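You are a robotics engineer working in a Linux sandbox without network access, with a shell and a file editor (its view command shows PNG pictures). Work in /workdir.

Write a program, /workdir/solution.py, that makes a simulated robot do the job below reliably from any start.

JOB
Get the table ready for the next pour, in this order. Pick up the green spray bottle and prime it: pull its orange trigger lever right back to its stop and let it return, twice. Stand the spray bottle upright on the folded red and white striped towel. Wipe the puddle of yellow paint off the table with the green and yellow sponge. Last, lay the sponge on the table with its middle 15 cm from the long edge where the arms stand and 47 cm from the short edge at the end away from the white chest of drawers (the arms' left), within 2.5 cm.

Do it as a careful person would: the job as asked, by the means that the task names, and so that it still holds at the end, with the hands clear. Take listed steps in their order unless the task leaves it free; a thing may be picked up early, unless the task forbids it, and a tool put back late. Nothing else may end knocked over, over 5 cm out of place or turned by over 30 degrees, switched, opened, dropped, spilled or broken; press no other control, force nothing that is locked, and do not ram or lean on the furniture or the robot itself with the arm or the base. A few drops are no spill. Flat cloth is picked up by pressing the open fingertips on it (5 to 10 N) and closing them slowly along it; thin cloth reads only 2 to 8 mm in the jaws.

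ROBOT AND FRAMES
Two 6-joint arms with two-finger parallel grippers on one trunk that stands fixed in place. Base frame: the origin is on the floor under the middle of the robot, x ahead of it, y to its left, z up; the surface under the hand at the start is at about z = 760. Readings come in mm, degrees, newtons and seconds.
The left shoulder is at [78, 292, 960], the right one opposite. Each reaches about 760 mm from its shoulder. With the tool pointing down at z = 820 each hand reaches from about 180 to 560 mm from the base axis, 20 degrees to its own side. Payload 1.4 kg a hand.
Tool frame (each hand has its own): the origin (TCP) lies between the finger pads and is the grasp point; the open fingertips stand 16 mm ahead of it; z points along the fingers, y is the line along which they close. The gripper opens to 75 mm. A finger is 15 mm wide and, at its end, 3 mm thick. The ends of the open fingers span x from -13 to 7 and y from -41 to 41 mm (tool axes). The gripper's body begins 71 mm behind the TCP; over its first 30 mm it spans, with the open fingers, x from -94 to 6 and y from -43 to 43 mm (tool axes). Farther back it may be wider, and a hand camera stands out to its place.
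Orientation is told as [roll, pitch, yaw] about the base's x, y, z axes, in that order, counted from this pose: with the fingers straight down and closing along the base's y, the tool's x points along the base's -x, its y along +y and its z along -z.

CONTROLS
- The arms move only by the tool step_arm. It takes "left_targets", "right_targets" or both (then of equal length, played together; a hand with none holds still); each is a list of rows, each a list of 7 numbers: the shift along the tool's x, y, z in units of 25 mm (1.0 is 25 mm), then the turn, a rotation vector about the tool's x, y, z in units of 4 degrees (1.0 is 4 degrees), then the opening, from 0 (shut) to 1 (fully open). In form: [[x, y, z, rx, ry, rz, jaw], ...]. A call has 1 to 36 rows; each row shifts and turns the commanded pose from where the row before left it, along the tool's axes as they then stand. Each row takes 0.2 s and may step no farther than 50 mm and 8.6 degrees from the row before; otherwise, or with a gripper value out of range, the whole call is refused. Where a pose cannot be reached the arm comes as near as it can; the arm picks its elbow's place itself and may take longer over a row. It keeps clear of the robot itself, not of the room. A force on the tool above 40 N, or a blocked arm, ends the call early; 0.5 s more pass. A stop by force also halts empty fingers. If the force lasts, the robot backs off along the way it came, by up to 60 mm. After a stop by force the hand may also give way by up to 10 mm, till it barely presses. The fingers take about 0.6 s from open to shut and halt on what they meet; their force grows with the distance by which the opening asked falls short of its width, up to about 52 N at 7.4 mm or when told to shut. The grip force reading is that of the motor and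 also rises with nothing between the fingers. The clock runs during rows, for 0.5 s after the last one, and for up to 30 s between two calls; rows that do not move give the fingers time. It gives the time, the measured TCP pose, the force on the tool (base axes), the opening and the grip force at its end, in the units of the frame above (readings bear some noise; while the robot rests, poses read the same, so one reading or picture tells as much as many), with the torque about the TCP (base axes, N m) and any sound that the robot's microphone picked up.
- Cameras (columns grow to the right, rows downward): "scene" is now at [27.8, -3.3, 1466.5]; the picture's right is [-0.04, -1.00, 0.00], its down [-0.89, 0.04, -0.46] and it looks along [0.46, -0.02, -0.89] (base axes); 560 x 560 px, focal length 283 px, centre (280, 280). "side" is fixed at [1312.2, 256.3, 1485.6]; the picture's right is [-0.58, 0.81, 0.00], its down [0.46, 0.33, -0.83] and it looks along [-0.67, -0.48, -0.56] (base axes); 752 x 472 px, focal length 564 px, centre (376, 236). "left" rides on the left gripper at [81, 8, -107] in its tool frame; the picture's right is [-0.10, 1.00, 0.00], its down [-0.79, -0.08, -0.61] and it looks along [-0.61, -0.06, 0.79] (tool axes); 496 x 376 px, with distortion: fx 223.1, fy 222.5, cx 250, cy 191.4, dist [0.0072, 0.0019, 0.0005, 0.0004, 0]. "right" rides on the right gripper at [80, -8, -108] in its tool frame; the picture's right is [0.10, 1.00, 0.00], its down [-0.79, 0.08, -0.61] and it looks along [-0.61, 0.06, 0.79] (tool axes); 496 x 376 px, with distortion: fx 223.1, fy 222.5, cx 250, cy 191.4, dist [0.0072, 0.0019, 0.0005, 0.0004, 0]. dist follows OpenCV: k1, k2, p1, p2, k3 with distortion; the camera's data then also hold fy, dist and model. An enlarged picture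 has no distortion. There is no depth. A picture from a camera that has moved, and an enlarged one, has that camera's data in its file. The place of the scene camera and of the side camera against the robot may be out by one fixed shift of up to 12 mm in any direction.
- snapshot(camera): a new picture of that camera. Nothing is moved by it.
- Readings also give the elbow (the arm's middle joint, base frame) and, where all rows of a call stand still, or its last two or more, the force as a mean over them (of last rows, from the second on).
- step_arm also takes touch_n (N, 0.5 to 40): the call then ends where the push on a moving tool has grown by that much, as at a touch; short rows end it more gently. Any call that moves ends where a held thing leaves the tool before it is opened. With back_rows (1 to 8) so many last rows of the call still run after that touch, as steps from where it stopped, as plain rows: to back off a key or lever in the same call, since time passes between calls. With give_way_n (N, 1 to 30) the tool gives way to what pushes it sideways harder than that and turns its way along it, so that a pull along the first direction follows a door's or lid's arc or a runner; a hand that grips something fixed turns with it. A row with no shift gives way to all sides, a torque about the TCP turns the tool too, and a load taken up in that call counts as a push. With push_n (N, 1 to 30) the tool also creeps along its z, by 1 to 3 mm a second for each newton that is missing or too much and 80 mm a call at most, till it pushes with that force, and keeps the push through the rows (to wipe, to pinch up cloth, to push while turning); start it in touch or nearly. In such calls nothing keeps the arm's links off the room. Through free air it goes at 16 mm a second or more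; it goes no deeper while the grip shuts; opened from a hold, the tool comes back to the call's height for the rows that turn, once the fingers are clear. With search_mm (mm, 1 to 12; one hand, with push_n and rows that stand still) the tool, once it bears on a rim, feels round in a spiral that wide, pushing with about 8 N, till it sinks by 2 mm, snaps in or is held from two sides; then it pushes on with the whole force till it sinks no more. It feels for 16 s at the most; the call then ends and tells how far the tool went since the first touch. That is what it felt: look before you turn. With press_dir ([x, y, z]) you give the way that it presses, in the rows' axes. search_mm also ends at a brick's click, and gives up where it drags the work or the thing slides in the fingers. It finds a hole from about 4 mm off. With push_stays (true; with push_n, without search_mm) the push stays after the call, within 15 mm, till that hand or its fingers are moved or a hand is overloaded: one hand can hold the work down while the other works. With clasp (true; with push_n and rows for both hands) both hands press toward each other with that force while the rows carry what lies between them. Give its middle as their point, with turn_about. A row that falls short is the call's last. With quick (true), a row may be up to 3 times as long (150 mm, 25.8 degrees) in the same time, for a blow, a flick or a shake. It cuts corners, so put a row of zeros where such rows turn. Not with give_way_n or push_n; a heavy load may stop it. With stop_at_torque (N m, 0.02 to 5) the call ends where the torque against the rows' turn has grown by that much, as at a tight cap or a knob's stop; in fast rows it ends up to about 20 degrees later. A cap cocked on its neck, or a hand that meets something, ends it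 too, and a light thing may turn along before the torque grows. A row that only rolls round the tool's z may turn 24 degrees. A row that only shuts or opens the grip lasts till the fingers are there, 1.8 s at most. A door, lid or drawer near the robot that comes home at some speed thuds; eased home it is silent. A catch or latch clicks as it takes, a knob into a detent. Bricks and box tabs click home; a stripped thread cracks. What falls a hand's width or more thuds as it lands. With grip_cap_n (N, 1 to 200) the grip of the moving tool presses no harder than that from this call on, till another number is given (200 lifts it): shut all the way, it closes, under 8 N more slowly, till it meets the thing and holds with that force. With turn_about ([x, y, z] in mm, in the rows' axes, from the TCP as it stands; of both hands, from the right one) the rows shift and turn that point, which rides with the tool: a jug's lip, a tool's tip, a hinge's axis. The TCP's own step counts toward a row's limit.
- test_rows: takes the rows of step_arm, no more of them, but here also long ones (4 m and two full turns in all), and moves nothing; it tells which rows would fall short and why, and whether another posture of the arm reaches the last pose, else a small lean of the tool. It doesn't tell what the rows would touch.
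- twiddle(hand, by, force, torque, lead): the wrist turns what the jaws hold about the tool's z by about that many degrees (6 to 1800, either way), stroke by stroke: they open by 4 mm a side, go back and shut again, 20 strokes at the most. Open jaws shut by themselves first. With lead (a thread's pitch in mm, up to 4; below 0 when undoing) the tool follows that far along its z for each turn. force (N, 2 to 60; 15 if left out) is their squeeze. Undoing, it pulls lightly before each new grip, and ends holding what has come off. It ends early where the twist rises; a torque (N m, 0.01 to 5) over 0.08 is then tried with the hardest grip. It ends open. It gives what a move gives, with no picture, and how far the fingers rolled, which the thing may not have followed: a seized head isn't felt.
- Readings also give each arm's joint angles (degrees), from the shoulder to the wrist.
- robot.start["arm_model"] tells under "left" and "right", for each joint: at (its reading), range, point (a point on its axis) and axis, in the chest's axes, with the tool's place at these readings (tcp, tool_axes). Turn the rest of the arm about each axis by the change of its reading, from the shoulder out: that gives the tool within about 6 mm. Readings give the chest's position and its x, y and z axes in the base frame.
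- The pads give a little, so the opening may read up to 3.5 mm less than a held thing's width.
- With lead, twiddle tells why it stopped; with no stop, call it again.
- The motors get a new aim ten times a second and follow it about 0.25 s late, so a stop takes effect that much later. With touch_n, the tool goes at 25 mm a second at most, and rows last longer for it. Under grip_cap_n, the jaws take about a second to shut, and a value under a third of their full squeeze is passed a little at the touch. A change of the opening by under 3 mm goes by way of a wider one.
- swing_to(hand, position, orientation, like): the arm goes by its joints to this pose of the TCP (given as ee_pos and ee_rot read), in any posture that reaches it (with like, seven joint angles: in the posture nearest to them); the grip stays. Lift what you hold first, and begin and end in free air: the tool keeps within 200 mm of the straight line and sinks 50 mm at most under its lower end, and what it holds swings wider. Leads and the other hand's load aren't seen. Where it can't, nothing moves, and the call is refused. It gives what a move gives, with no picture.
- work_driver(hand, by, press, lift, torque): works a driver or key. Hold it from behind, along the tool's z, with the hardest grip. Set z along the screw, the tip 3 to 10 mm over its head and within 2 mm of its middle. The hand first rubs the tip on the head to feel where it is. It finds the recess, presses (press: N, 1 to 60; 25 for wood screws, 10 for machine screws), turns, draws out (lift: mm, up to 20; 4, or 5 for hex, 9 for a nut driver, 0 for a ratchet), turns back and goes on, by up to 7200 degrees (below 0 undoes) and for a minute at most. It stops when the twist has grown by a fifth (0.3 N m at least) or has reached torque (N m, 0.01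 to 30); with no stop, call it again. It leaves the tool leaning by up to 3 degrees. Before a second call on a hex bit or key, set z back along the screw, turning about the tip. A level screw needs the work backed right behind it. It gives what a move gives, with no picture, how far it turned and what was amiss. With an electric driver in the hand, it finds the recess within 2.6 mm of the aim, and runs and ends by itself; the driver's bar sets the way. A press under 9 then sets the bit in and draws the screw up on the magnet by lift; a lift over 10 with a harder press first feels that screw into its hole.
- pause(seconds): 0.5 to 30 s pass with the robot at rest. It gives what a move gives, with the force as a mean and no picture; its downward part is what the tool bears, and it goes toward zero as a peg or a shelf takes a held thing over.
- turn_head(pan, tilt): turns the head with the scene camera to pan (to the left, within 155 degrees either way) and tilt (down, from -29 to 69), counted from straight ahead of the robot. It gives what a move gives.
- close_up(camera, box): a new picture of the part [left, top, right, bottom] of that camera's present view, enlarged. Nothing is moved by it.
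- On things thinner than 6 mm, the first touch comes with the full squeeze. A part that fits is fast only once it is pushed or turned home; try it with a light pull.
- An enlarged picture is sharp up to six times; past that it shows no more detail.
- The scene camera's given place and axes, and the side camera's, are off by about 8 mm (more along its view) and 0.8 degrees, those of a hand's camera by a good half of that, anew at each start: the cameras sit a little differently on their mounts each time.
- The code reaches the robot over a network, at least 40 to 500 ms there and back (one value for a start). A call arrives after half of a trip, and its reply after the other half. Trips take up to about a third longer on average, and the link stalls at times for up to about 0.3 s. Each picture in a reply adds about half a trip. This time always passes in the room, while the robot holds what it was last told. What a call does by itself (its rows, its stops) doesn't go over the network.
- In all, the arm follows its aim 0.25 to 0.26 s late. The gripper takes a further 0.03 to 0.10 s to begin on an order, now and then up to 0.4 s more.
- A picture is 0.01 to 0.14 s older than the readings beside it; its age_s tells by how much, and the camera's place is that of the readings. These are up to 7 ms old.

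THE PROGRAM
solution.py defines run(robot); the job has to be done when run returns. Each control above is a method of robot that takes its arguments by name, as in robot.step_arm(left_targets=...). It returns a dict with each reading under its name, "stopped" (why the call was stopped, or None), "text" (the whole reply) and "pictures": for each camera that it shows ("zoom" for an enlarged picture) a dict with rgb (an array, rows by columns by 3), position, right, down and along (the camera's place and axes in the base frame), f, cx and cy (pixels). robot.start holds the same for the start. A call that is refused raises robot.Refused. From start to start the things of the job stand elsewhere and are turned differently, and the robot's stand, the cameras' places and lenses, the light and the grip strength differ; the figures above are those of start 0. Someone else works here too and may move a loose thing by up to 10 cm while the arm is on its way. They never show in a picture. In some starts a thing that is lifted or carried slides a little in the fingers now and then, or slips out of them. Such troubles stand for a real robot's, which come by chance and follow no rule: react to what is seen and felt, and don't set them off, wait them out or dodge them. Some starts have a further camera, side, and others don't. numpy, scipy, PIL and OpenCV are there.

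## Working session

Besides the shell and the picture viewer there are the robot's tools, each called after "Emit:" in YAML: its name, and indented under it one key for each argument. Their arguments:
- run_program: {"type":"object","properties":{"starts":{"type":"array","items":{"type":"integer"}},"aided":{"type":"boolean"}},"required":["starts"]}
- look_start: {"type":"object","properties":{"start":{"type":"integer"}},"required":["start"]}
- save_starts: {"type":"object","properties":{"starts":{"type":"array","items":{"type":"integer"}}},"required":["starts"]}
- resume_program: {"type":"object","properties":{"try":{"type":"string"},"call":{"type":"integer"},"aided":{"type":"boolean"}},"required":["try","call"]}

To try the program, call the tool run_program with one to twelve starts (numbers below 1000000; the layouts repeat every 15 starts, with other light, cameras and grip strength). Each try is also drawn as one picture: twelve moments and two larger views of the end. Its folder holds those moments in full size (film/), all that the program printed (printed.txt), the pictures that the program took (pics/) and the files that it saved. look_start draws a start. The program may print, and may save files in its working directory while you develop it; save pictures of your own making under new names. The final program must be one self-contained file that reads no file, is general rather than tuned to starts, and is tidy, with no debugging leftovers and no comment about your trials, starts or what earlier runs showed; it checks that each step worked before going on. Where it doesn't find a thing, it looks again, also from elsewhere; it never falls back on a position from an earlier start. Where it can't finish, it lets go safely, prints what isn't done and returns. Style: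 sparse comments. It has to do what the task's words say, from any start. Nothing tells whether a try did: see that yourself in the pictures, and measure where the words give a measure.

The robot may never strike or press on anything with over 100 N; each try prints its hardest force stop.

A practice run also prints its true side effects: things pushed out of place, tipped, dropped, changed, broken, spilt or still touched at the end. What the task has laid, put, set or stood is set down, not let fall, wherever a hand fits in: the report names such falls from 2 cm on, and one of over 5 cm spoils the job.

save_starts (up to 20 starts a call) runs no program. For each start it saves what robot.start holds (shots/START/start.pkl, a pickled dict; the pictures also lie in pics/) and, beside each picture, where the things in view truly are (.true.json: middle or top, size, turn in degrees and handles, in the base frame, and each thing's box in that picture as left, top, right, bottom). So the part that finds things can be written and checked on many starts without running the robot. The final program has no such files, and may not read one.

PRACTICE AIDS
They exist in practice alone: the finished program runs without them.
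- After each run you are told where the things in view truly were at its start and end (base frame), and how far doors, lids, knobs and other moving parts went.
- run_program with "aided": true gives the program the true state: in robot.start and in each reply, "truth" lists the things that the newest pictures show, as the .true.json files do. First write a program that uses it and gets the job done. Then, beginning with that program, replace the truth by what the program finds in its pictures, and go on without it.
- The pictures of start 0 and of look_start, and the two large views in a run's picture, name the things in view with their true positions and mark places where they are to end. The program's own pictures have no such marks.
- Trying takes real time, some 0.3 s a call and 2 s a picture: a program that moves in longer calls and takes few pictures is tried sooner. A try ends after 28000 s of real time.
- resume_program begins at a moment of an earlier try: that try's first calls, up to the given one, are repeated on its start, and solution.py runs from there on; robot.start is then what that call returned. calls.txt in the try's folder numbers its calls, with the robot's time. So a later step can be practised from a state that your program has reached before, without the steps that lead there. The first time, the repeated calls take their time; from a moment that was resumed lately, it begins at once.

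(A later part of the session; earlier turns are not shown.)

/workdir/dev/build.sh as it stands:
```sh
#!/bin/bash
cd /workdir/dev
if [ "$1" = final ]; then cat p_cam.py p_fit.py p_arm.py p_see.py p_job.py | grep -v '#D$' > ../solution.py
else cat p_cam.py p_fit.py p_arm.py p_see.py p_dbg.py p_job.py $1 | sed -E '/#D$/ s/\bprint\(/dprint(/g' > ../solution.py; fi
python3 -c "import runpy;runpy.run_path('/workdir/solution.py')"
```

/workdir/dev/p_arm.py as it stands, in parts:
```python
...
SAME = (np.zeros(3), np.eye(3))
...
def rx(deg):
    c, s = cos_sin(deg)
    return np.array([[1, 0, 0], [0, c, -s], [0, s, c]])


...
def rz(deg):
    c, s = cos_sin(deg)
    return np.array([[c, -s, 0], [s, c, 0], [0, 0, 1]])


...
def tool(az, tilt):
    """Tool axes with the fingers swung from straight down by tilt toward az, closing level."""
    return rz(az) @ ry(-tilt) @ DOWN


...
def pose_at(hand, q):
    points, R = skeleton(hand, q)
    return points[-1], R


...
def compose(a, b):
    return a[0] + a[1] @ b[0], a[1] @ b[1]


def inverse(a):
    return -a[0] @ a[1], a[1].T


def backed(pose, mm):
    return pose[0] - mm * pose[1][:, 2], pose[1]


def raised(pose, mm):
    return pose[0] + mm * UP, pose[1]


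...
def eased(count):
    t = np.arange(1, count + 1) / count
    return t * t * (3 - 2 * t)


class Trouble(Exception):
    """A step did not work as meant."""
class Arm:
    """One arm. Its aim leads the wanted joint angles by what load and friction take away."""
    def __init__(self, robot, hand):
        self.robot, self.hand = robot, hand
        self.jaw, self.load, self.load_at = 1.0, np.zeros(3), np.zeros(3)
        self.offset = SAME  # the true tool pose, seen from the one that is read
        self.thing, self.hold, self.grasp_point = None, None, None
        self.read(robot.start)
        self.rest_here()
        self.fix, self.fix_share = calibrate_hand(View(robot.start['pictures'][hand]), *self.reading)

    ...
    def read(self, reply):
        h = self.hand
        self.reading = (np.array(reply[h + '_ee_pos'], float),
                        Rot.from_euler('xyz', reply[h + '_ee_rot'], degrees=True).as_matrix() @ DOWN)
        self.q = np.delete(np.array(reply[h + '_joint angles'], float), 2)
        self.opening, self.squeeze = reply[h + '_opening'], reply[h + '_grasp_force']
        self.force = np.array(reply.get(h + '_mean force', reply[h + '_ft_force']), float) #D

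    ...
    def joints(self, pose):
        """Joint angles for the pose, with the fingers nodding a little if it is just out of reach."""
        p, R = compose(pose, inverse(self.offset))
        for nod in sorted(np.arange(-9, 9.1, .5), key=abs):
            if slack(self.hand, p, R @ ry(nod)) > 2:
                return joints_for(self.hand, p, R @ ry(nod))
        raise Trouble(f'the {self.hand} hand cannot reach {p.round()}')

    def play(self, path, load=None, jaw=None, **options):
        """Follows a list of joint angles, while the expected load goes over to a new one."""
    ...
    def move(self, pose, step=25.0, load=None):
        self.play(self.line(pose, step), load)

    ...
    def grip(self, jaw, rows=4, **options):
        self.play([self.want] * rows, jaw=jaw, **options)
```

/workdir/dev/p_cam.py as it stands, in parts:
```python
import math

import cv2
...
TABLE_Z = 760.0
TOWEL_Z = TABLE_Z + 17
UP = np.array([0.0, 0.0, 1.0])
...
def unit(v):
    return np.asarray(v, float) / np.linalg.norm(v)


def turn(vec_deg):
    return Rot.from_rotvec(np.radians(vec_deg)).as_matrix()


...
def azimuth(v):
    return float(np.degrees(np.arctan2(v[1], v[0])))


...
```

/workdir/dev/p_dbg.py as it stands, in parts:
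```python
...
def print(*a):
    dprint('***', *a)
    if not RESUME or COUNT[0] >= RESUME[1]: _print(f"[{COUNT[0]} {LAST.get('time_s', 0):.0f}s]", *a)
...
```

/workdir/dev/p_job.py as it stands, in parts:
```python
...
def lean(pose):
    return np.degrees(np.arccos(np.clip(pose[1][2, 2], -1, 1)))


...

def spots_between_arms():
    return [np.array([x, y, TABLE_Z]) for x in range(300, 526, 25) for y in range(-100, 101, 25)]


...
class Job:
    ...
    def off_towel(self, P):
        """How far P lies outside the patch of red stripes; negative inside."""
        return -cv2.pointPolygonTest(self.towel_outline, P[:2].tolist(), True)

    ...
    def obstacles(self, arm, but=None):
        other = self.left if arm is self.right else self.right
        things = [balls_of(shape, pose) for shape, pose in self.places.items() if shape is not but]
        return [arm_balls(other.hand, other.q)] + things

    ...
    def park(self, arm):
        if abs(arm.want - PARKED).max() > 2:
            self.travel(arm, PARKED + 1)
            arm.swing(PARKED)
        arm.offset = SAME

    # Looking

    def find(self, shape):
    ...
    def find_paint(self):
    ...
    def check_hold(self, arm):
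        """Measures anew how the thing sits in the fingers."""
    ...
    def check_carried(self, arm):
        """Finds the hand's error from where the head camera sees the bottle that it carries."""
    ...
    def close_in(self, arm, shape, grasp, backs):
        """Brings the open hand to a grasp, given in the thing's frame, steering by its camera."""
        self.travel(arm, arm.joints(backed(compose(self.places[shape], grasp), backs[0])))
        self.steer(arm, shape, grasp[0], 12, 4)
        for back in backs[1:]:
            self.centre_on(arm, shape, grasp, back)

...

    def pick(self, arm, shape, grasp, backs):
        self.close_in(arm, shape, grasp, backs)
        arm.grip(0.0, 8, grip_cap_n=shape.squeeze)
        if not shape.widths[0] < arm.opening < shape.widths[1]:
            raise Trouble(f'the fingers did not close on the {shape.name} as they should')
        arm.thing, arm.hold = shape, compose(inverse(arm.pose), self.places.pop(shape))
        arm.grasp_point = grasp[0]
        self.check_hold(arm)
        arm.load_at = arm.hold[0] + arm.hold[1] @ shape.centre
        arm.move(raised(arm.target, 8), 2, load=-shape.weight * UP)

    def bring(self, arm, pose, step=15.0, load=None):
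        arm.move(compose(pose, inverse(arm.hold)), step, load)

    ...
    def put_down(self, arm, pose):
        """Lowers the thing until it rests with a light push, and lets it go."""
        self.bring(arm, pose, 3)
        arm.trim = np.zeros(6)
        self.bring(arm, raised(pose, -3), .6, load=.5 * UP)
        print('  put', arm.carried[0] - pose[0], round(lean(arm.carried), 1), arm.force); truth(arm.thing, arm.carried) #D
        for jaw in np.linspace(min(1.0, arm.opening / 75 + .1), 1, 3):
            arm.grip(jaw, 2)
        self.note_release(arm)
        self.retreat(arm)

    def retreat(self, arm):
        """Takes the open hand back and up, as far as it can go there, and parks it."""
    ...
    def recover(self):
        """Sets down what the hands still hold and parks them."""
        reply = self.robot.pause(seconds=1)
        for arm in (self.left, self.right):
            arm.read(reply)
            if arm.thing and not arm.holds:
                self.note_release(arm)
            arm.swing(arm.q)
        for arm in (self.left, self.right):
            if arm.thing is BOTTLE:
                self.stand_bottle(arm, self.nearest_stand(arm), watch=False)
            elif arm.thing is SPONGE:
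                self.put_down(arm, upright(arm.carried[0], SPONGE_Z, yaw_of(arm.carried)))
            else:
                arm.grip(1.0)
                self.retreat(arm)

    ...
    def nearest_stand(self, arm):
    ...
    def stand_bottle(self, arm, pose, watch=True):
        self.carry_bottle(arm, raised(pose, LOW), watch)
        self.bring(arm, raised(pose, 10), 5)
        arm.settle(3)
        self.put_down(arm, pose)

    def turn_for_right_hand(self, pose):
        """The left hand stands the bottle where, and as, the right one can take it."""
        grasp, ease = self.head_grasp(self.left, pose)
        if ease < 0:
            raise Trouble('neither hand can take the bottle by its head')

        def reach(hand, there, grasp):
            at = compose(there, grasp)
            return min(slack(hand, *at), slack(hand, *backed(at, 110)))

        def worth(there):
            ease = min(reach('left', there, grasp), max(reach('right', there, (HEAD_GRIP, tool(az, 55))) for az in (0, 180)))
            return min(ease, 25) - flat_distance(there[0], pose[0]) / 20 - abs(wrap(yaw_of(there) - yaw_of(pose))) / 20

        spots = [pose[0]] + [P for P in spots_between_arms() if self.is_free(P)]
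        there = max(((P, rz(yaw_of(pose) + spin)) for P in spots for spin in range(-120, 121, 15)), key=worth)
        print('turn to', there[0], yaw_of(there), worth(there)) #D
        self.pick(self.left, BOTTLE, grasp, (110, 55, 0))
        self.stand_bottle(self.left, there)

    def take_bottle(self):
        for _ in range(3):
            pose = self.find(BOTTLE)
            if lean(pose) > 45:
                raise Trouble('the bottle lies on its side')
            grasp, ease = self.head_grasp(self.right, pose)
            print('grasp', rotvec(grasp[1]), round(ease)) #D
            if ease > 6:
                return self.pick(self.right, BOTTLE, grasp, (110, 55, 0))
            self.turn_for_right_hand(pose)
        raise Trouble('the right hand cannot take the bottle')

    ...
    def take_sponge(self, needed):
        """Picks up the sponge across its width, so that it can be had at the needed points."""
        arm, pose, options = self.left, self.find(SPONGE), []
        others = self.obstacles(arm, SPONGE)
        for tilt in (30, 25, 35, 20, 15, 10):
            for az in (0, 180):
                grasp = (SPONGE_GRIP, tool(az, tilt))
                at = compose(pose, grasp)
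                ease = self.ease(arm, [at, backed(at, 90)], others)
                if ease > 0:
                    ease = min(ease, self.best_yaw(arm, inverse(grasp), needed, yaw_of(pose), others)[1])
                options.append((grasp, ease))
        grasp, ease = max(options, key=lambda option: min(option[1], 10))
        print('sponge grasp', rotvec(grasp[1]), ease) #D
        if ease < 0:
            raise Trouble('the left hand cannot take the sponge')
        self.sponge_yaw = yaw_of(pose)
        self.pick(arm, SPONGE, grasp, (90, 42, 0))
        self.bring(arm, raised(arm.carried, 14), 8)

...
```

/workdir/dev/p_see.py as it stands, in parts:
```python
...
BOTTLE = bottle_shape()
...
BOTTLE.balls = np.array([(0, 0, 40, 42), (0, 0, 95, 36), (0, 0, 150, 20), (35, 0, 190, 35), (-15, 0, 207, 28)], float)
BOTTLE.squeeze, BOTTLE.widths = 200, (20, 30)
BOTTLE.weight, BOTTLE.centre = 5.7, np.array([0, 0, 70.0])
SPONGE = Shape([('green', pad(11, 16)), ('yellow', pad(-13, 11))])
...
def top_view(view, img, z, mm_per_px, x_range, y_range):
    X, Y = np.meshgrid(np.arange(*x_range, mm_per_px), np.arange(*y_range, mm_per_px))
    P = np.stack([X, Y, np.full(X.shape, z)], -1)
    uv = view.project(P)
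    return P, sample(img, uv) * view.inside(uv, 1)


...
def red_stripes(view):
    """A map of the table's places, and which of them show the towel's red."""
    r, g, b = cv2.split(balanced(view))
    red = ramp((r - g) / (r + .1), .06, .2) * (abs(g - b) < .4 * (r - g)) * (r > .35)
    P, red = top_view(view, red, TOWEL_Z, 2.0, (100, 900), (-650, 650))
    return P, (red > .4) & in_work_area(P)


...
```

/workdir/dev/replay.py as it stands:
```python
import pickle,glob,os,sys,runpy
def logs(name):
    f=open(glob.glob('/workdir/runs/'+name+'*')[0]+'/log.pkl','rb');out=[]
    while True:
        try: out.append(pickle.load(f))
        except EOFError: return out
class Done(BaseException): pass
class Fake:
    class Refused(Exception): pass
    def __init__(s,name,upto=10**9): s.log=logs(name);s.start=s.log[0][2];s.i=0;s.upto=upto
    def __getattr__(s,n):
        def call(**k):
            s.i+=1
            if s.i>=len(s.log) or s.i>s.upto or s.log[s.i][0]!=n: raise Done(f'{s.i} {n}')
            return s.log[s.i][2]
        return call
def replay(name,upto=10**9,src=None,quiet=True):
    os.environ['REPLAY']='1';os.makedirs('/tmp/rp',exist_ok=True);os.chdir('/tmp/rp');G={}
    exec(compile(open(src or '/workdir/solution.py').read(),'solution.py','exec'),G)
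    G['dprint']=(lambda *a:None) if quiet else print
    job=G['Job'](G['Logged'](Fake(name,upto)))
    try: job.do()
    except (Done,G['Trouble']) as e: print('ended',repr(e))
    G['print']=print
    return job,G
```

```bash
cd /workdir/dev; python3 - <<'E'
def sub(s,a,b):
    assert s.count(a)==1,a
    return s.replace(a,b)
def between(s,a,b,new):
    i=s.index(a);j=s.index(b,i);return s[:i]+new+s[j:]
s=open('p_job.py').read()
s=sub(s,'''def spots_between_arms():''','''def tipped_up(pose, spin, shares):
    """Poses on the way of a lying bottle that is tipped up about the edge of its base, and spun."""
    hinge, axis = pose[0] - 25 * UP, unit(np.cross(pose[1][:, 2], UP))
    turns = [rz(spin * k * k) @ turn(axis * lean(pose) * k) for k in shares]
    return [(hinge + R @ (pose[0] - hinge), R @ pose[1]) for R in turns]


def spots_between_arms():''')
s=between(s,"    def pick(self","    def bring(self",'''    def take(self, arm, shape, grasp, backs, gape=1.0):
        if gape < 1:
            arm.grip(gape)
        self.close_in(arm, shape, grasp, backs)
        arm.grip(0.0, 8, grip_cap_n=shape.squeeze)
        if not shape.widths[0] < arm.opening < shape.widths[1]:
            raise Trouble(f'the fingers did not close on the {shape.name} as they should')
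        arm.thing, arm.hold = shape, compose(inverse(arm.pose), self.places.pop(shape))
        arm.grasp_point = grasp[0]
        self.check_hold(arm)

    def lift(self, arm):
        arm.load_at = arm.hold[0] + arm.hold[1] @ arm.thing.centre
        arm.move(raised(arm.target, 8), 2, load=-arm.thing.weight * UP)

''')
s=sub(s,"        if gape < 1:\n            arm.grip(gape)\n","        arm.set_gape(gape)\n")
s=sub(s,"        self.pick(self.left, BOTTLE, grasp, (110, 55, 0))\n","        self.take(self.left, BOTTLE, grasp, (110, 55, 0))\n        self.lift(self.left)\n")
s=sub(s,"                return self.pick(self.right, BOTTLE, grasp, (110, 55, 0))\n","                self.take(self.right, BOTTLE, grasp, (110, 55, 0))\n                return self.lift(self.right)\n")
s=sub(s,"        self.pick(arm, SPONGE, grasp, (90, 42, 0))\n","        self.take(arm, SPONGE, grasp, (90, 42, 0))\n        self.lift(arm)\n")
s=sub(s,"np.linspace(min(1.0, arm.opening / 75 + .1), 1, 3)","np.linspace(min(arm.gape, arm.opening / 75 + .1), arm.gape, 3)")
s=sub(s,"                arm.grip(1.0)\n                self.retreat(arm)","                arm.grip(arm.gape)\n                self.retreat(arm)")
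s=sub(s,"        arm.offset = SAME\n","        arm.offset = SAME\n        arm.set_gape(1.0)\n")
s=sub(s,'''    def take_bottle(self):
        for _ in range(3):''','''    def righting_plan(self, pose):
        az, options = azimuth(pose[1][:, 2]), []
        grips = [(143, tool(az, -tilt)) for tilt in (12, 0)] + [(152, tool(az + 180, tilt)) for tilt in (30, 15, 0)]
        for arm in (self.right, self.left):
            for grasp in ((height * UP, pose[1].T @ R) for height, R in grips):
                for spin in range(-150, 151, 30):
                    path = [compose(at, grasp) for at in tipped_up(pose, spin, np.linspace(0, 1, 7))]
                    ease = self.ease(arm, [backed(path[0], 90), *path, raised(path[-1], 35)], self.obstacles(arm, BOTTLE))
                    options.append((min(ease, 10) - abs(spin) / 100, arm, grasp, spin))
        return max(options, key=lambda option: option[0])

    def right_bottle(self, pose):
        """Takes the lying bottle by its neck, tips it up and stands it on a free place."""
        worth, arm, grasp, spin = self.righting_plan(pose)
        print('righting', worth, arm.hand, grasp[0], spin) #D
        if worth < 0:
            raise Trouble('the bottle lies where neither hand can stand it up')
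        self.take(arm, BOTTLE, grasp, (90, 45, 0), gape=.68)
        path = tipped_up(compose(arm.target, arm.hold), spin, eased(36))
        arm.play([arm.joints(compose(at, inverse(arm.hold))) for at in path])
        self.check_hold(arm)
        self.check_carried(arm)
        self.lift(arm)
        self.stand_bottle(arm, self.nearest_stand(arm))

    def take_bottle(self):
        for _ in range(4):''')
s=sub(s,'''                raise Trouble('the bottle lies on its side')
''','''                self.right_bottle(pose)
                continue
''')
open('p_job.py','w').write(s)
s=open('p_arm.py').read()
s=sub(s,"self.jaw, self.load, self.load_at = 1.0, np.zeros(3), np.zeros(3)","self.jaw, self.gape = 1.0, 1.0  # the opening asked for, and the widest that the grasp at hand allows\n        self.load, self.load_at = np.zeros(3), np.zeros(3)")
s+='''
    def set_gape(self, gape):
        self.gape = gape
        if self.jaw != gape:
            self.grip(gape)
'''
open('p_arm.py','w').write(s)
s=open('p_see.py').read()
s=sub(s,"top_view(view, red, TOWEL_Z, 2.0,","top_view(view, red, (TABLE_Z + TOWEL_Z) / 2, 2.0,")
s=sub(s,"BOTTLE.widths = 200, (20, 30)","BOTTLE.widths = 200, (20, 36)")
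open('p_see.py','w').write(s)
E
./build.sh; cat > cov.py <<'E'
from replay import *
import numpy as np,time
job,G=replay('014_start21',14)
globals().update(G)
job.places.pop(BOTTLE,None)
for base in [(450,0),(400,-100),(450,-200),(550,-150),(330,0),(330,-150),(520,60)]:
    out=[];t=time.time()
    for az in range(0,360,30):
        R=rz(az+90)@rx(90)
        pose=(np.r_[base,785.5],R)
        w,arm,grasp,spin=job.righting_plan(pose)
        out.append(f"{azimuth(R[:,2]):.0f}:{w:.0f}{arm.hand[0]}{'ab'[int(grasp[0][2]>150)]}{spin}")
    print(base,' '.join(out),round((time.time()-t)/12,1))
E
python3 cov.py
```

```text
ended Done('15 close_up')
(450, 0) -0:-99ra0 30:-99ra0 60:4la-60 90:3la-150 120:-25la-150 150:9ra-90 180:-5ra-150 -150:9la90 -120:-25ra150 -90:8ra150 -60:4ra60 -30:-99ra0 0.1
(400, -100) -0:-56rb-60 30:-62rb0 60:-55rb60 90:-55rb30 120:10ra-30 150:-1ra-60 180:-1rb-90 -150:-2rb-120 -120:9rb90 -90:9ra60 -60:10ra30 -30:-56rb-30 0.1
(450, -200) -0:-51rb-60 30:-62rb0 60:-43rb30 90:1ra-30 120:9ra-60 150:8ra-150 180:-5rb-120 -150:-4rb90 -120:9ra120 -90:9ra60 -60:1ra30 -30:-42rb-30 0.1
(550, -150) -0:-99ra0 30:-99ra0 60:-99ra0 90:-99ra0 120:3ra-60 150:-99ra0 180:-99ra0 -150:-99ra0 -120:-99ra0 -90:7ra150 -60:-99ra0 -30:-99ra0 0.1
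(330, 0) -0:-46rb-30 30:3la-30 60:8lb-30 90:3lb-60 120:-0ra-30 150:-1ra-60 180:-1la90 -150:-1la60 -120:-0la30 -90:5ra150 -60:9ra120 -30:3ra30 0.1
(330, -150) -0:-24ra60 30:-24ra30 60:-24ra0 90:5ra-30 120:-2rb-30 150:-5rb-30 180:-5rb-60 -150:-3rb-120 -120:1rb90 -90:6ra60 -60:6ra30 -30:3ra0 0.1
(520, 60) -0:-99ra0 30:-99ra0 60:-99ra0 90:1la-150 120:-99ra0 150:-99ra0 180:-99ra0 -150:0la150 -120:-99ra0 -90:-99ra0 -60:-99ra0 -30:-99ra0 0.1
```

```bash
cd /workdir/dev; python3 - <<'E'
def sub(s,a,b):
    assert s.count(a)==1,a
    return s.replace(a,b)
s=open('p_job.py').read()
s=sub(s,"for grasp in ((height * UP, pose[1].T @ R) for height, R in grips):","for grasp in ((height * UP, rz(roll) @ pose[1].T @ R) for roll in (0, 8, -8, 16, -16) for height, R in grips):")
open('p_job.py','w').write(s)
E
./build.sh; cat > cov.py <<'E'
from replay import *
import numpy as np,time
job,G=replay('014_start21',14)
globals().update(G)
job.places.pop(BOTTLE,None)
for base in [(450,0),(400,-100),(450,-170),(550,-130),(330,0),(330,-100),(520,60)]:
    out=[];t=time.time()
    for az in range(0,360,30):
        R=rz(az+90)@rx(90)
        pose=(np.r_[base,785.5],R)
        w,arm,grasp,spin=job.righting_plan(pose)
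        out.append(f"{azimuth(R[:,2]):.0f}:{w:.0f}{arm.hand[0]}{'ab'[int(grasp[0][2]>150)]}{spin}")
    print(base,' '.join(out),round((time.time()-t)/12,1))
E
python3 cov.py
```

```text
ended Done('15 close_up')
(450, 0) -0:-99ra0 30:-62lb0 60:10la-30 90:9lb-60 120:10ra-30 150:10ra-30 180:-5ra-150 -150:10la30 -120:10la30 -90:9rb60 -60:10ra30 -30:-62rb0 0.5
(400, -100) -0:-36rb-30 30:-0la0 60:10la-30 90:4ra0 120:10ra-30 150:3ra-120 180:-0la120 -150:3la30 -120:9rb60 -90:10rb30 -60:10ra30 -30:4ra0 0.5
(450, -170) -0:-52rb-60 30:-62rb0 60:-36rb30 90:10ra0 120:10ra-30 150:9rb-60 180:0rb-90 -150:6rb90 -120:9rb60 -90:10rb30 -60:10ra0 -30:2ra90 0.5
(550, -130) -0:-99ra0 30:-99ra0 60:-99ra0 90:-62rb0 120:10ra-30 150:9ra-90 180:-34ra-150 -150:-32rb120 -120:4rb60 -90:10ra30 -60:-5rb0 -30:-99ra0 0.5
(330, 0) -0:1ra90 30:9la-60 60:8lb-30 90:9lb-60 120:5lb120 150:-1ra-60 180:-1la90 -150:-1la60 -120:5rb-120 -90:9rb60 -60:9ra90 -30:9ra60 0.5
(330, -100) -0:-4ra-30 30:9la-60 60:10lb-30 90:10ra0 120:-0ra-30 150:-1rb-30 180:-2la90 -150:-1lb30 -120:6rb-120 -90:9rb60 -60:9ra120 -30:9ra90 0.6
(520, 60) -0:-99ra0 30:-99ra0 60:9la-30 90:10lb-30 120:-13la-120 150:9ra-90 180:-14lb90 -150:9la60 -120:10la30 -90:3ra150 -60:8ra30 -30:-99ra0 0.5
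```

```bash
cd /workdir/dev; python3 - <<'E'
def sub(s,a,b):
    assert s.count(a)==1,a
    return s.replace(a,b)
s=open('p_job.py').read()
s=sub(s,"for grasp in ((height * UP, rz(roll) @ pose[1].T @ R) for roll in (0, 8, -8, 16, -16) for height, R in grips):\n","for roll, (height, R) in itertools.product((0, 8, -8, 16, -16), grips):\n                grasp = (height * UP + 3 * UP @ pose[1], rz(roll) @ pose[1].T @ R)\n")
s=sub(s,"if worth < 0:\n            raise Trouble('the bottle lies","if worth < -2:\n            raise Trouble('the bottle lies")
open('p_job.py','w').write(s)
s=open('p_cam.py').read()
s=sub(s,"import math\n","import itertools\nimport math\n")
open('p_cam.py','w').write(s)
E
cat > edge.py <<'E'

# practice only: emulated slack grip over the towel's edge
import random
RNG = random.Random(int.from_bytes(os.urandom(4), 'big'))
_play, STATE = Arm.play, {'n': 0}
def play(self, path, load=None, jaw=None, **options):
    job = STATE.get('job')
    if self.thing is BOTTLE and jaw is None and self.jaw == 0 and len(path) > 3 and STATE['n'] < 2 and self.gape == 1:
        offs = [job.off_towel(compose(compose(pose_at(self.hand, q), self.offset), self.hold)[0]) for q in path]
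        STATE.setdefault('at', RNG.uniform(0, 35))
        if offs[0] > STATE['at'] >= offs[-1]:
            STATE['n'] += 1
            k = max(0, next(i for i, o in enumerate(offs) if o <= STATE['at']) )
            print('EMULATED slip at', round(STATE.pop('at')), np.round(offs))
            step = self.robot.step_arm
            def slack_step(**kw):
                for r in kw[self.hand + '_targets'][k:]: r[6] = 28 / 75
                return step(**kw)
            self.robot.step_arm = slack_step
            try: return _play(self, path, load, jaw, **options)
            finally: del self.robot.step_arm
    return _play(self, path, load, jaw, **options)
Arm.play = play
def prime(self):
    STATE['job'] = self
    self.find(BOTTLE); self.find_paint(); self.pulls = 2
Job.prime = prime
Job.wipe = Job.lay_sponge = lambda self: None
E
./build.sh edge.py
```

```text
(no output)
```

Emit:
run_program:
  starts: [0,2,3,5,7,9]
  aided: true

```text
start 0: the program ran to its end; ended at 202 s after 149 calls; force stops 0; side effects: sprayer tipped; sprayer was dropped, not set down; sponge was laid on the spill, not wiped over it; small spray bottle was let fall 13 cm into its place; picture: runs/016_start0/film.png
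truly, at the start (base frame, mm): small spray bottle middle [489.0, 43.0, 872.0], turned -145.0 degrees; small spray bottle trigger middle [514.0, 61.0, 940.0], turned to -0.0 degrees (shut 0.0, open 20.0); folded tea towel middle [625.0, -235.0, 768.0], turned 18.0 degrees; sponge middle [293.0, 140.0, 776.0]; table front edge top [605.0, -244.0, 760.0], turned -45.0 degrees; stand cup middle [540.0, 291.0, 786.0], turned -35.0 degrees; dryer switch middle [254.0, 507.0, 788.0], slid to -0.0 (shut 0.0, open 16.0); hair dryer middle [286.0, 482.0, 789.0], turned -58.0 degrees
truly, at the end (base frame, mm): small spray bottle middle [555.0, 34.0, 782.0], turned -179.0 degrees; small spray bottle trigger middle [584.0, 102.0, 776.0], turned to -0.0 degrees (shut 0.0, open 20.0); folded tea towel middle [625.0, -235.0, 768.0], turned 18.0 degrees; sponge middle [293.0, 140.0, 776.0]; table front edge top [605.0, -244.0, 760.0], turned -45.0 degrees; stand cup middle [540.0, 291.0, 786.0], turned -35.0 degrees; hair dryer middle [286.0, 482.0, 789.0], turned -58.0 degrees; dryer switch middle [254.0, 507.0, 788.0], slid to -0.0 (shut 0.0, open 16.0)
truly, parts that move: small spray bottle trigger turns from 0 (shut) to 20 (open) degrees: -0 at the start, -0 to -0 on the way, -0 at the end; dryer switch slides from 0 (shut) to 16 (open) mm: -0 at the start, -0 to -0 on the way, -0 at the end; teal paint bottle nozzle turns from 0 (shut) to 180 (open) degrees: 0 at the start, 0 to 0 on the way, 0 at the end; gold paint bottle nozzle turns from 0 (shut) to 180 (open) degrees: -0 at the start, -0 to -0 on the way, -0 at the end; cream paint bottle nozzle turns from 0 (shut) to 180 (open) degrees: 0 at the start, 0 to 0 on the way, 0 at the end
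[69 76s] EMULATED slip at 7 [26. 19. 10.  3.  0.]
[70 79s] stand_on_towel: the bottle has slipped out
[84 95s] stand_on_towel: the bottle lies where neither hand can stand it up
[94 111s] stand_on_towel: the bottle lies where neither hand can stand it up
[104 127s] stand_on_towel: the bottle lies where neither hand can stand it up
[114 142s] stand_on_towel: the bottle lies where neither hand can stand it up
[124 157s] stand_on_towel: the bottle lies where neither hand can stand it up
[134 172s] stand_on_towel: the bottle lies where neither hand can stand it up
[144 187s] stand_on_towel: the bottle lies where neither hand can stand it up
[149 202s] Not done: standing the bottle on the towel, wiping up the paint, laying the sponge in its place, the last check of the bottle

start 2: the program ran to its end; ended at 362 s after 244 calls; force stops 0; side effects: sprayer tipped; sprayer was dropped, not set down; sponge was laid on the spill, not wiped over it; small spray bottle was let fall 15 cm into its place; picture: runs/016_start2/film.png
truly, at the start (base frame, mm): small spray bottle middle [393.0, 74.0, 872.0], turned 11.0 degrees; small spray bottle trigger middle [363.0, 69.0, 940.0], turned to -0.0 degrees (shut 0.0, open 20.0); folded tea towel middle [423.0, -187.0, 768.0], turned -178.0 degrees; sponge middle [442.0, 209.0, 776.0]; table front edge top [355.0, -300.0, 760.0], turned -90.0 degrees; stand cup middle [687.0, 123.0, 786.0], turned -80.0 degrees
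truly, at the end (base frame, mm): small spray bottle middle [493.0, 158.0, 782.0], turned -72.0 degrees; small spray bottle trigger middle [548.0, 208.0, 776.0], turned to -0.0 degrees (shut 0.0, open 20.0); folded tea towel middle [423.0, -187.0, 768.0], turned -178.0 degrees; sponge middle [438.0, 239.0, 776.0]; table front edge top [355.0, -300.0, 760.0], turned -90.0 degrees
truly, parts that move: small spray bottle trigger turns from 0 (shut) to 20 (open) degrees: -0 at the start, -0 to -0 on the way, -0 at the end; teal paint bottle nozzle turns from 0 (shut) to 180 (open) degrees: 0 at the start, 0 to 0 on the way, 0 at the end; gold paint bottle nozzle turns from 0 (shut) to 180 (open) degrees: -0 at the start, -0 to -0 on the way, -0 at the end; dryer switch slides from 0 (shut) to 16 (open) mm: -0 at the start, -0 to -0 on the way, -0 at the end
[63 72s] EMULATED slip at 10 [32. 25. 16.  9.  7.]
[64 75s] stand_on_towel: the bottle has slipped out
[91 120s] stand_on_towel: the left hand cannot reach [345.  -3. 910.]
[94 124s] letting go: the left hand cannot reach [375.   8. 915.]
[97 128s] letting go: the left hand cannot reach [375.   8. 915.]
[100 131s] letting go: the left hand cannot reach [376.   9. 915.]
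[121 163s] stand_on_towel: the left hand cannot reach [339.   5. 914.]
[124 167s] letting go: the left hand cannot reach [363.  18. 910.]
[127 170s] letting go: the left hand cannot reach [364.  18. 910.]
[130 174s] letting go: the left hand cannot reach [364.  18. 910.]
[194 284s] stand_on_towel: the left arm was stopped: stopped in row 29 (left hand): the held thing left the tool; the commanded pose is now the measured one
[209 303s] stand_on_towel: the bottle lies where neither hand can stand it up
[219 318s] stand_on_towel: the bottle lies where neither hand can stand it up
[229 333s] stand_on_towel: the bottle lies where neither hand can stand it up
[239 346s] stand_on_towel: the bottle lies where neither hand can stand it up
[244 362s] Not done: standing the bottle on the towel, wiping up the paint, laying the sponge in its place, the last check of the bottle

start 3: the program ran to its end; ended at 545 s after 330 calls; force stops 0; side effects: sponge was laid on the spill, not wiped over it; picture: runs/016_start3/film.png
truly, at the start (base frame, mm): small spray bottle middle [453.0, -8.0, 872.0], turned 12.0 degrees; small spray bottle trigger middle [423.0, -14.0, 940.0], turned to -0.0 degrees (shut 0.0, open 20.0); folded tea towel middle [588.0, -220.0, 768.0], turned 10.0 degrees; sponge middle [339.0, 55.0, 776.0]; table front edge top [605.0, -244.0, 760.0], turned -45.0 degrees; stand cup middle [540.0, 291.0, 786.0], turned -35.0 degrees; dryer switch middle [254.0, 507.0, 788.0], slid to -0.0 (shut 0.0, open 16.0)
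truly, at the end (base frame, mm): small spray bottle middle [575.0, -224.0, 889.0], turned 2.0 degrees; small spray bottle trigger middle [545.0, -225.0, 957.0], turned to -0.0 degrees (shut 0.0, open 20.0); folded tea towel middle [592.0, -236.0, 768.0], turned 14.0 degrees; sponge middle [341.0, 59.0, 776.0]; table front edge top [605.0, -244.0, 760.0], turned -45.0 degrees; stand cup middle [540.0, 291.0, 786.0], turned -35.0 degrees
truly, parts that move: small spray bottle trigger turns from 0 (shut) to 20 (open) degrees: -0 at the start, -0 to -0 on the way, -0 at the end; dryer switch slides from 0 (shut) to 16 (open) mm: -0 at the start, -0 to -0 on the way, -0 at the end; teal paint bottle nozzle turns from 0 (shut) to 180 (open) degrees: 0 at the start, 0 to 0 on the way, 0 at the end; gold paint bottle nozzle turns from 0 (shut) to 180 (open) degrees: -0 at the start, -0 to -0 on the way, -0 at the end; cream paint bottle nozzle turns from 0 (shut) to 180 (open) degrees: 0 at the start, 0 to 0 on the way, 0 at the end
[35 63s] stand_on_towel: the bottle has slipped out
[83 135s] EMULATED slip at 1 [14.  7. -0. -7. -9.]
[84 139s] stand_on_towel: the bottle has slipped out
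[189 308s] EMULATED slip at 14 [20. 13.  5. -2. -4.]
[190 312s] stand_on_towel: the bottle has slipped out
[330 536s] Done.

start 5: the program ran to its end; ended at 283 s after 196 calls; force stops 0; side effects: sprayer tipped; sprayer on the floor; sprayer was dropped, not set down; sponge was laid on the spill, not wiped over it; small spray bottle was let fall 9 cm into its place; picture: runs/016_start5/film.png
truly, at the start (base frame, mm): small spray bottle middle [431.0, 46.0, 872.0], turned 52.0 degrees; small spray bottle trigger middle [412.0, 22.0, 940.0], turned to -0.0 degrees (shut 0.0, open 20.0); folded tea towel middle [433.0, -177.0, 768.0], turned -138.0 degrees; sponge middle [473.0, 173.0, 776.0]; table front edge top [405.0, -300.0, 760.0], turned -90.0 degrees
truly, at the end (base frame, mm): small spray bottle middle [370.0, 38.0, 22.0], turned 25.0 degrees; small spray bottle trigger middle [314.0, 87.0, 16.0], turned to -0.0 degrees (shut 0.0, open 20.0); folded tea towel middle [433.0, -177.0, 768.0], turned -138.0 degrees; sponge middle [473.0, 173.0, 776.0]; table front edge top [405.0, -300.0, 760.0], turned -90.0 degrees
truly, parts that move: small spray bottle trigger turns from 0 (shut) to 20 (open) degrees: -0 at the start, -0 to -0 on the way, -0 at the end
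[61 72s] EMULATED slip at 1 [ 11.   4.  -5. -11. -13.]
[62 75s] stand_on_towel: the bottle has slipped out
[83 106s] stand_on_towel: the bottle is not to be seen
[101 133s] stand_on_towel: the bottle is not to be seen
[119 161s] stand_on_towel: the bottle is not to be seen
[137 188s] stand_on_towel: the bottle is not to be seen
[155 216s] stand_on_towel: the bottle is not to be seen
[173 244s] stand_on_towel: the bottle is not to be seen
[191 271s] stand_on_towel: the bottle is not to be seen
[196 283s] Not done: standing the bottle on the towel, wiping up the paint, laying the sponge in its place, the last check of the bottle

start 7: the program ran to its end; ended at 289 s after 195 calls; force stops 0; side effects: sprayer is still touched; sprayer was dropped, not set down; sponge was laid on the spill, not wiped over it; picture: runs/016_start7/film.png
truly, at the start (base frame, mm): small spray bottle middle [501.0, -7.0, 872.0], turned 172.0 degrees; small spray bottle trigger middle [532.0, -11.0, 940.0], turned to -0.0 degrees (shut 0.0, open 20.0); folded tea towel middle [447.0, -306.0, 768.0], turned 140.0 degrees; sponge middle [431.0, 225.0, 776.0]; table front edge top [405.0, -300.0, 760.0], turned -90.0 degrees
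truly, at the end (base frame, mm): small spray bottle middle [420.0, -110.0, 874.0], turned 94.0 degrees; small spray bottle trigger middle [441.0, -147.0, 935.0], turned to -0.0 degrees (shut 0.0, open 20.0); folded tea towel middle [447.0, -306.0, 768.0], turned 140.0 degrees; sponge middle [431.0, 225.0, 776.0]; table front edge top [405.0, -300.0, 760.0], turned -90.0 degrees; teal paint bottle middle [774.0, -208.0, 870.0], turned -91.0 degrees; gold paint bottle middle [773.0, -253.0, 870.0], turned -91.0 degrees; cream paint bottle middle [774.0, -297.0, 870.0], turned -91.0 degrees; stand cup middle [738.0, 123.0, 786.0], turned -80.0 degrees; green paint bottle middle [773.0, -341.0, 870.0], turned -91.0 degrees; teal paint bottle cap middle [831.0, -209.0, 870.0], turned -91.0 degrees; gold paint bottle cap middle [830.0, -254.0, 870.0], turned -91.0 degrees; teal paint bottle nozzle middle [849.0, -210.0, 870.0], turned to 0.0 degrees (shut 0.0, open 180.0)
truly, parts that move: small spray bottle trigger turns from 0 (shut) to 20 (open) degrees: -0 at the start, -0 to -0 on the way, -0 at the end; teal paint bottle nozzle turns from 0 (shut) to 180 (open) degrees: 0 at the start, 0 to 0 on the way, 0 at the end; gold paint bottle nozzle turns from 0 (shut) to 180 (open) degrees: -0 at the start, -0 to -0 on the way, -0 at the end; cream paint bottle nozzle turns from 0 (shut) to 180 (open) degrees: 0 at the start, 0 to 0 on the way, 0 at the end
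[68 78s] EMULATED slip at 8 [ 12.   6.  -2.  -8. -10.]
[69 81s] stand_on_towel: the bottle has slipped out
[99 137s] stand_on_towel: the left hand cannot reach [ 381. -106.  909.]
[100 139s] letting go: it found no way there; nothing moved
[101 141s] letting go: it found no way there; nothing moved
[102 143s] letting go: it found no way there; nothing moved
[111 159s] stand_on_towel: the bottle is not to be seen
[112 165s] letting go: it found no way there; nothing moved
[113 167s] letting go: it found no way there; nothing moved
[114 169s] letting go: it found no way there; nothing moved
[123 183s] stand_on_towel: the bottle is not to be seen
[124 189s] letting go: it found no way there; nothing moved
[125 191s] letting go: it found no way there; nothing moved
[126 193s] letting go: it found no way there; nothing moved
[135 207s] stand_on_towel: the bottle is not to be seen
[136 214s] letting go: it found no way there; nothing moved
[137 216s] letting go: it found no way there; nothing moved
[138 218s] letting go: it found no way there; nothing moved
[147 231s] stand_on_towel: the bottle is not to be seen
[148 237s] letting go: it found no way there; nothing moved
[149 239s] letting go: it found no way there; nothing moved
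[150 241s] letting go: it found no way there; nothing moved
[159 255s] stand_on_towel: the bottle is not to be seen
[160 261s] letting go: it found no way there; nothing moved
[161 263s] letting go: it found no way there; nothing moved
[162 265s] letting go: it found no way there; nothing moved
[171 279s] stand_on_towel: the bottle is not to be seen
[172 285s] letting go: it found no way there; nothing moved
[173 287s] letting go: it found no way there; nothing moved
[174 289s] letting go: it found no way there; nothing moved
[174 289s] Not done: standing the bottle on the towel, wiping up the paint, laying the sponge in its place, the last check of the bottle

start 9: the program ran to its end; ended at 392 s after 208 calls; force stops 0; side effects: sprayer tipped; sprayer is still touched; sprayer trigger is still touched; sponge was laid on the spill, not wiped over it; small spray bottle was let fall 4 cm into its place; picture: runs/016_start9/film.png
truly, at the start (base frame, mm): small spray bottle middle [412.0, 0.0, 872.0], turned 0.0 degrees; small spray bottle trigger middle [381.0, 0.0, 940.0], turned to -0.0 degrees (shut 0.0, open 20.0); folded tea towel middle [298.0, -172.0, 768.0], turned -111.0 degrees; sponge middle [328.0, 93.0, 776.0]; table front edge top [305.0, -300.0, 760.0], turned -90.0 degrees; stand cup middle [638.0, 123.0, 786.0], turned -80.0 degrees; teal paint bottle middle [674.0, -208.0, 870.0], turned -91.0 degrees
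truly, at the end (base frame, mm): small spray bottle middle [240.0, -89.0, 846.0], turned -1.0 degrees; small spray bottle trigger middle [167.0, -97.0, 858.0], turned to -0.0 degrees (shut 0.0, open 20.0); folded tea towel middle [296.0, -175.0, 768.0], turned -110.0 degrees; sponge middle [328.0, 93.0, 776.0]; table front edge top [305.0, -300.0, 760.0], turned -90.0 degrees; green paint bottle middle [673.0, -341.0, 870.0], turned -91.0 degrees; dark blue paint bottle middle [675.0, -391.0, 870.0], turned -92.0 degrees; cream paint bottle middle [674.0, -297.0, 870.0], turned -91.0 degrees; gold paint bottle middle [673.0, -252.0, 870.0], turned -91.0 degrees; teal paint bottle middle [674.0, -208.0, 870.0], turned -91.0 degrees
truly, parts that move: small spray bottle trigger turns from 0 (shut) to 20 (open) degrees: -0 at the start, -0 to -0 on the way, -0 at the end; teal paint bottle nozzle turns from 0 (shut) to 180 (open) degrees: 0 at the start, 0 to 0 on the way, 0 at the end; gold paint bottle nozzle turns from 0 (shut) to 180 (open) degrees: -0 at the start, -0 to -0 on the way, -0 at the end
[52 71s] EMULATED slip at 33 [52. 45. 38. 32. 29.]
[53 75s] stand_on_towel: the bottle has slipped out
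[77 115s] stand_on_towel: the bottle is not to be seen
[98 158s] stand_on_towel: the bottle is not to be seen
[119 202s] stand_on_towel: the bottle is not to be seen
[140 245s] stand_on_towel: the bottle is not to be seen
[161 286s] stand_on_towel: the bottle is not to be seen
[182 331s] stand_on_towel: the bottle is not to be seen
[203 375s] stand_on_towel: the bottle is not to be seen
[208 392s] Not done: standing the bottle on the towel, wiping up the paint, laying the sponge in its place, the last check of the bottle
```

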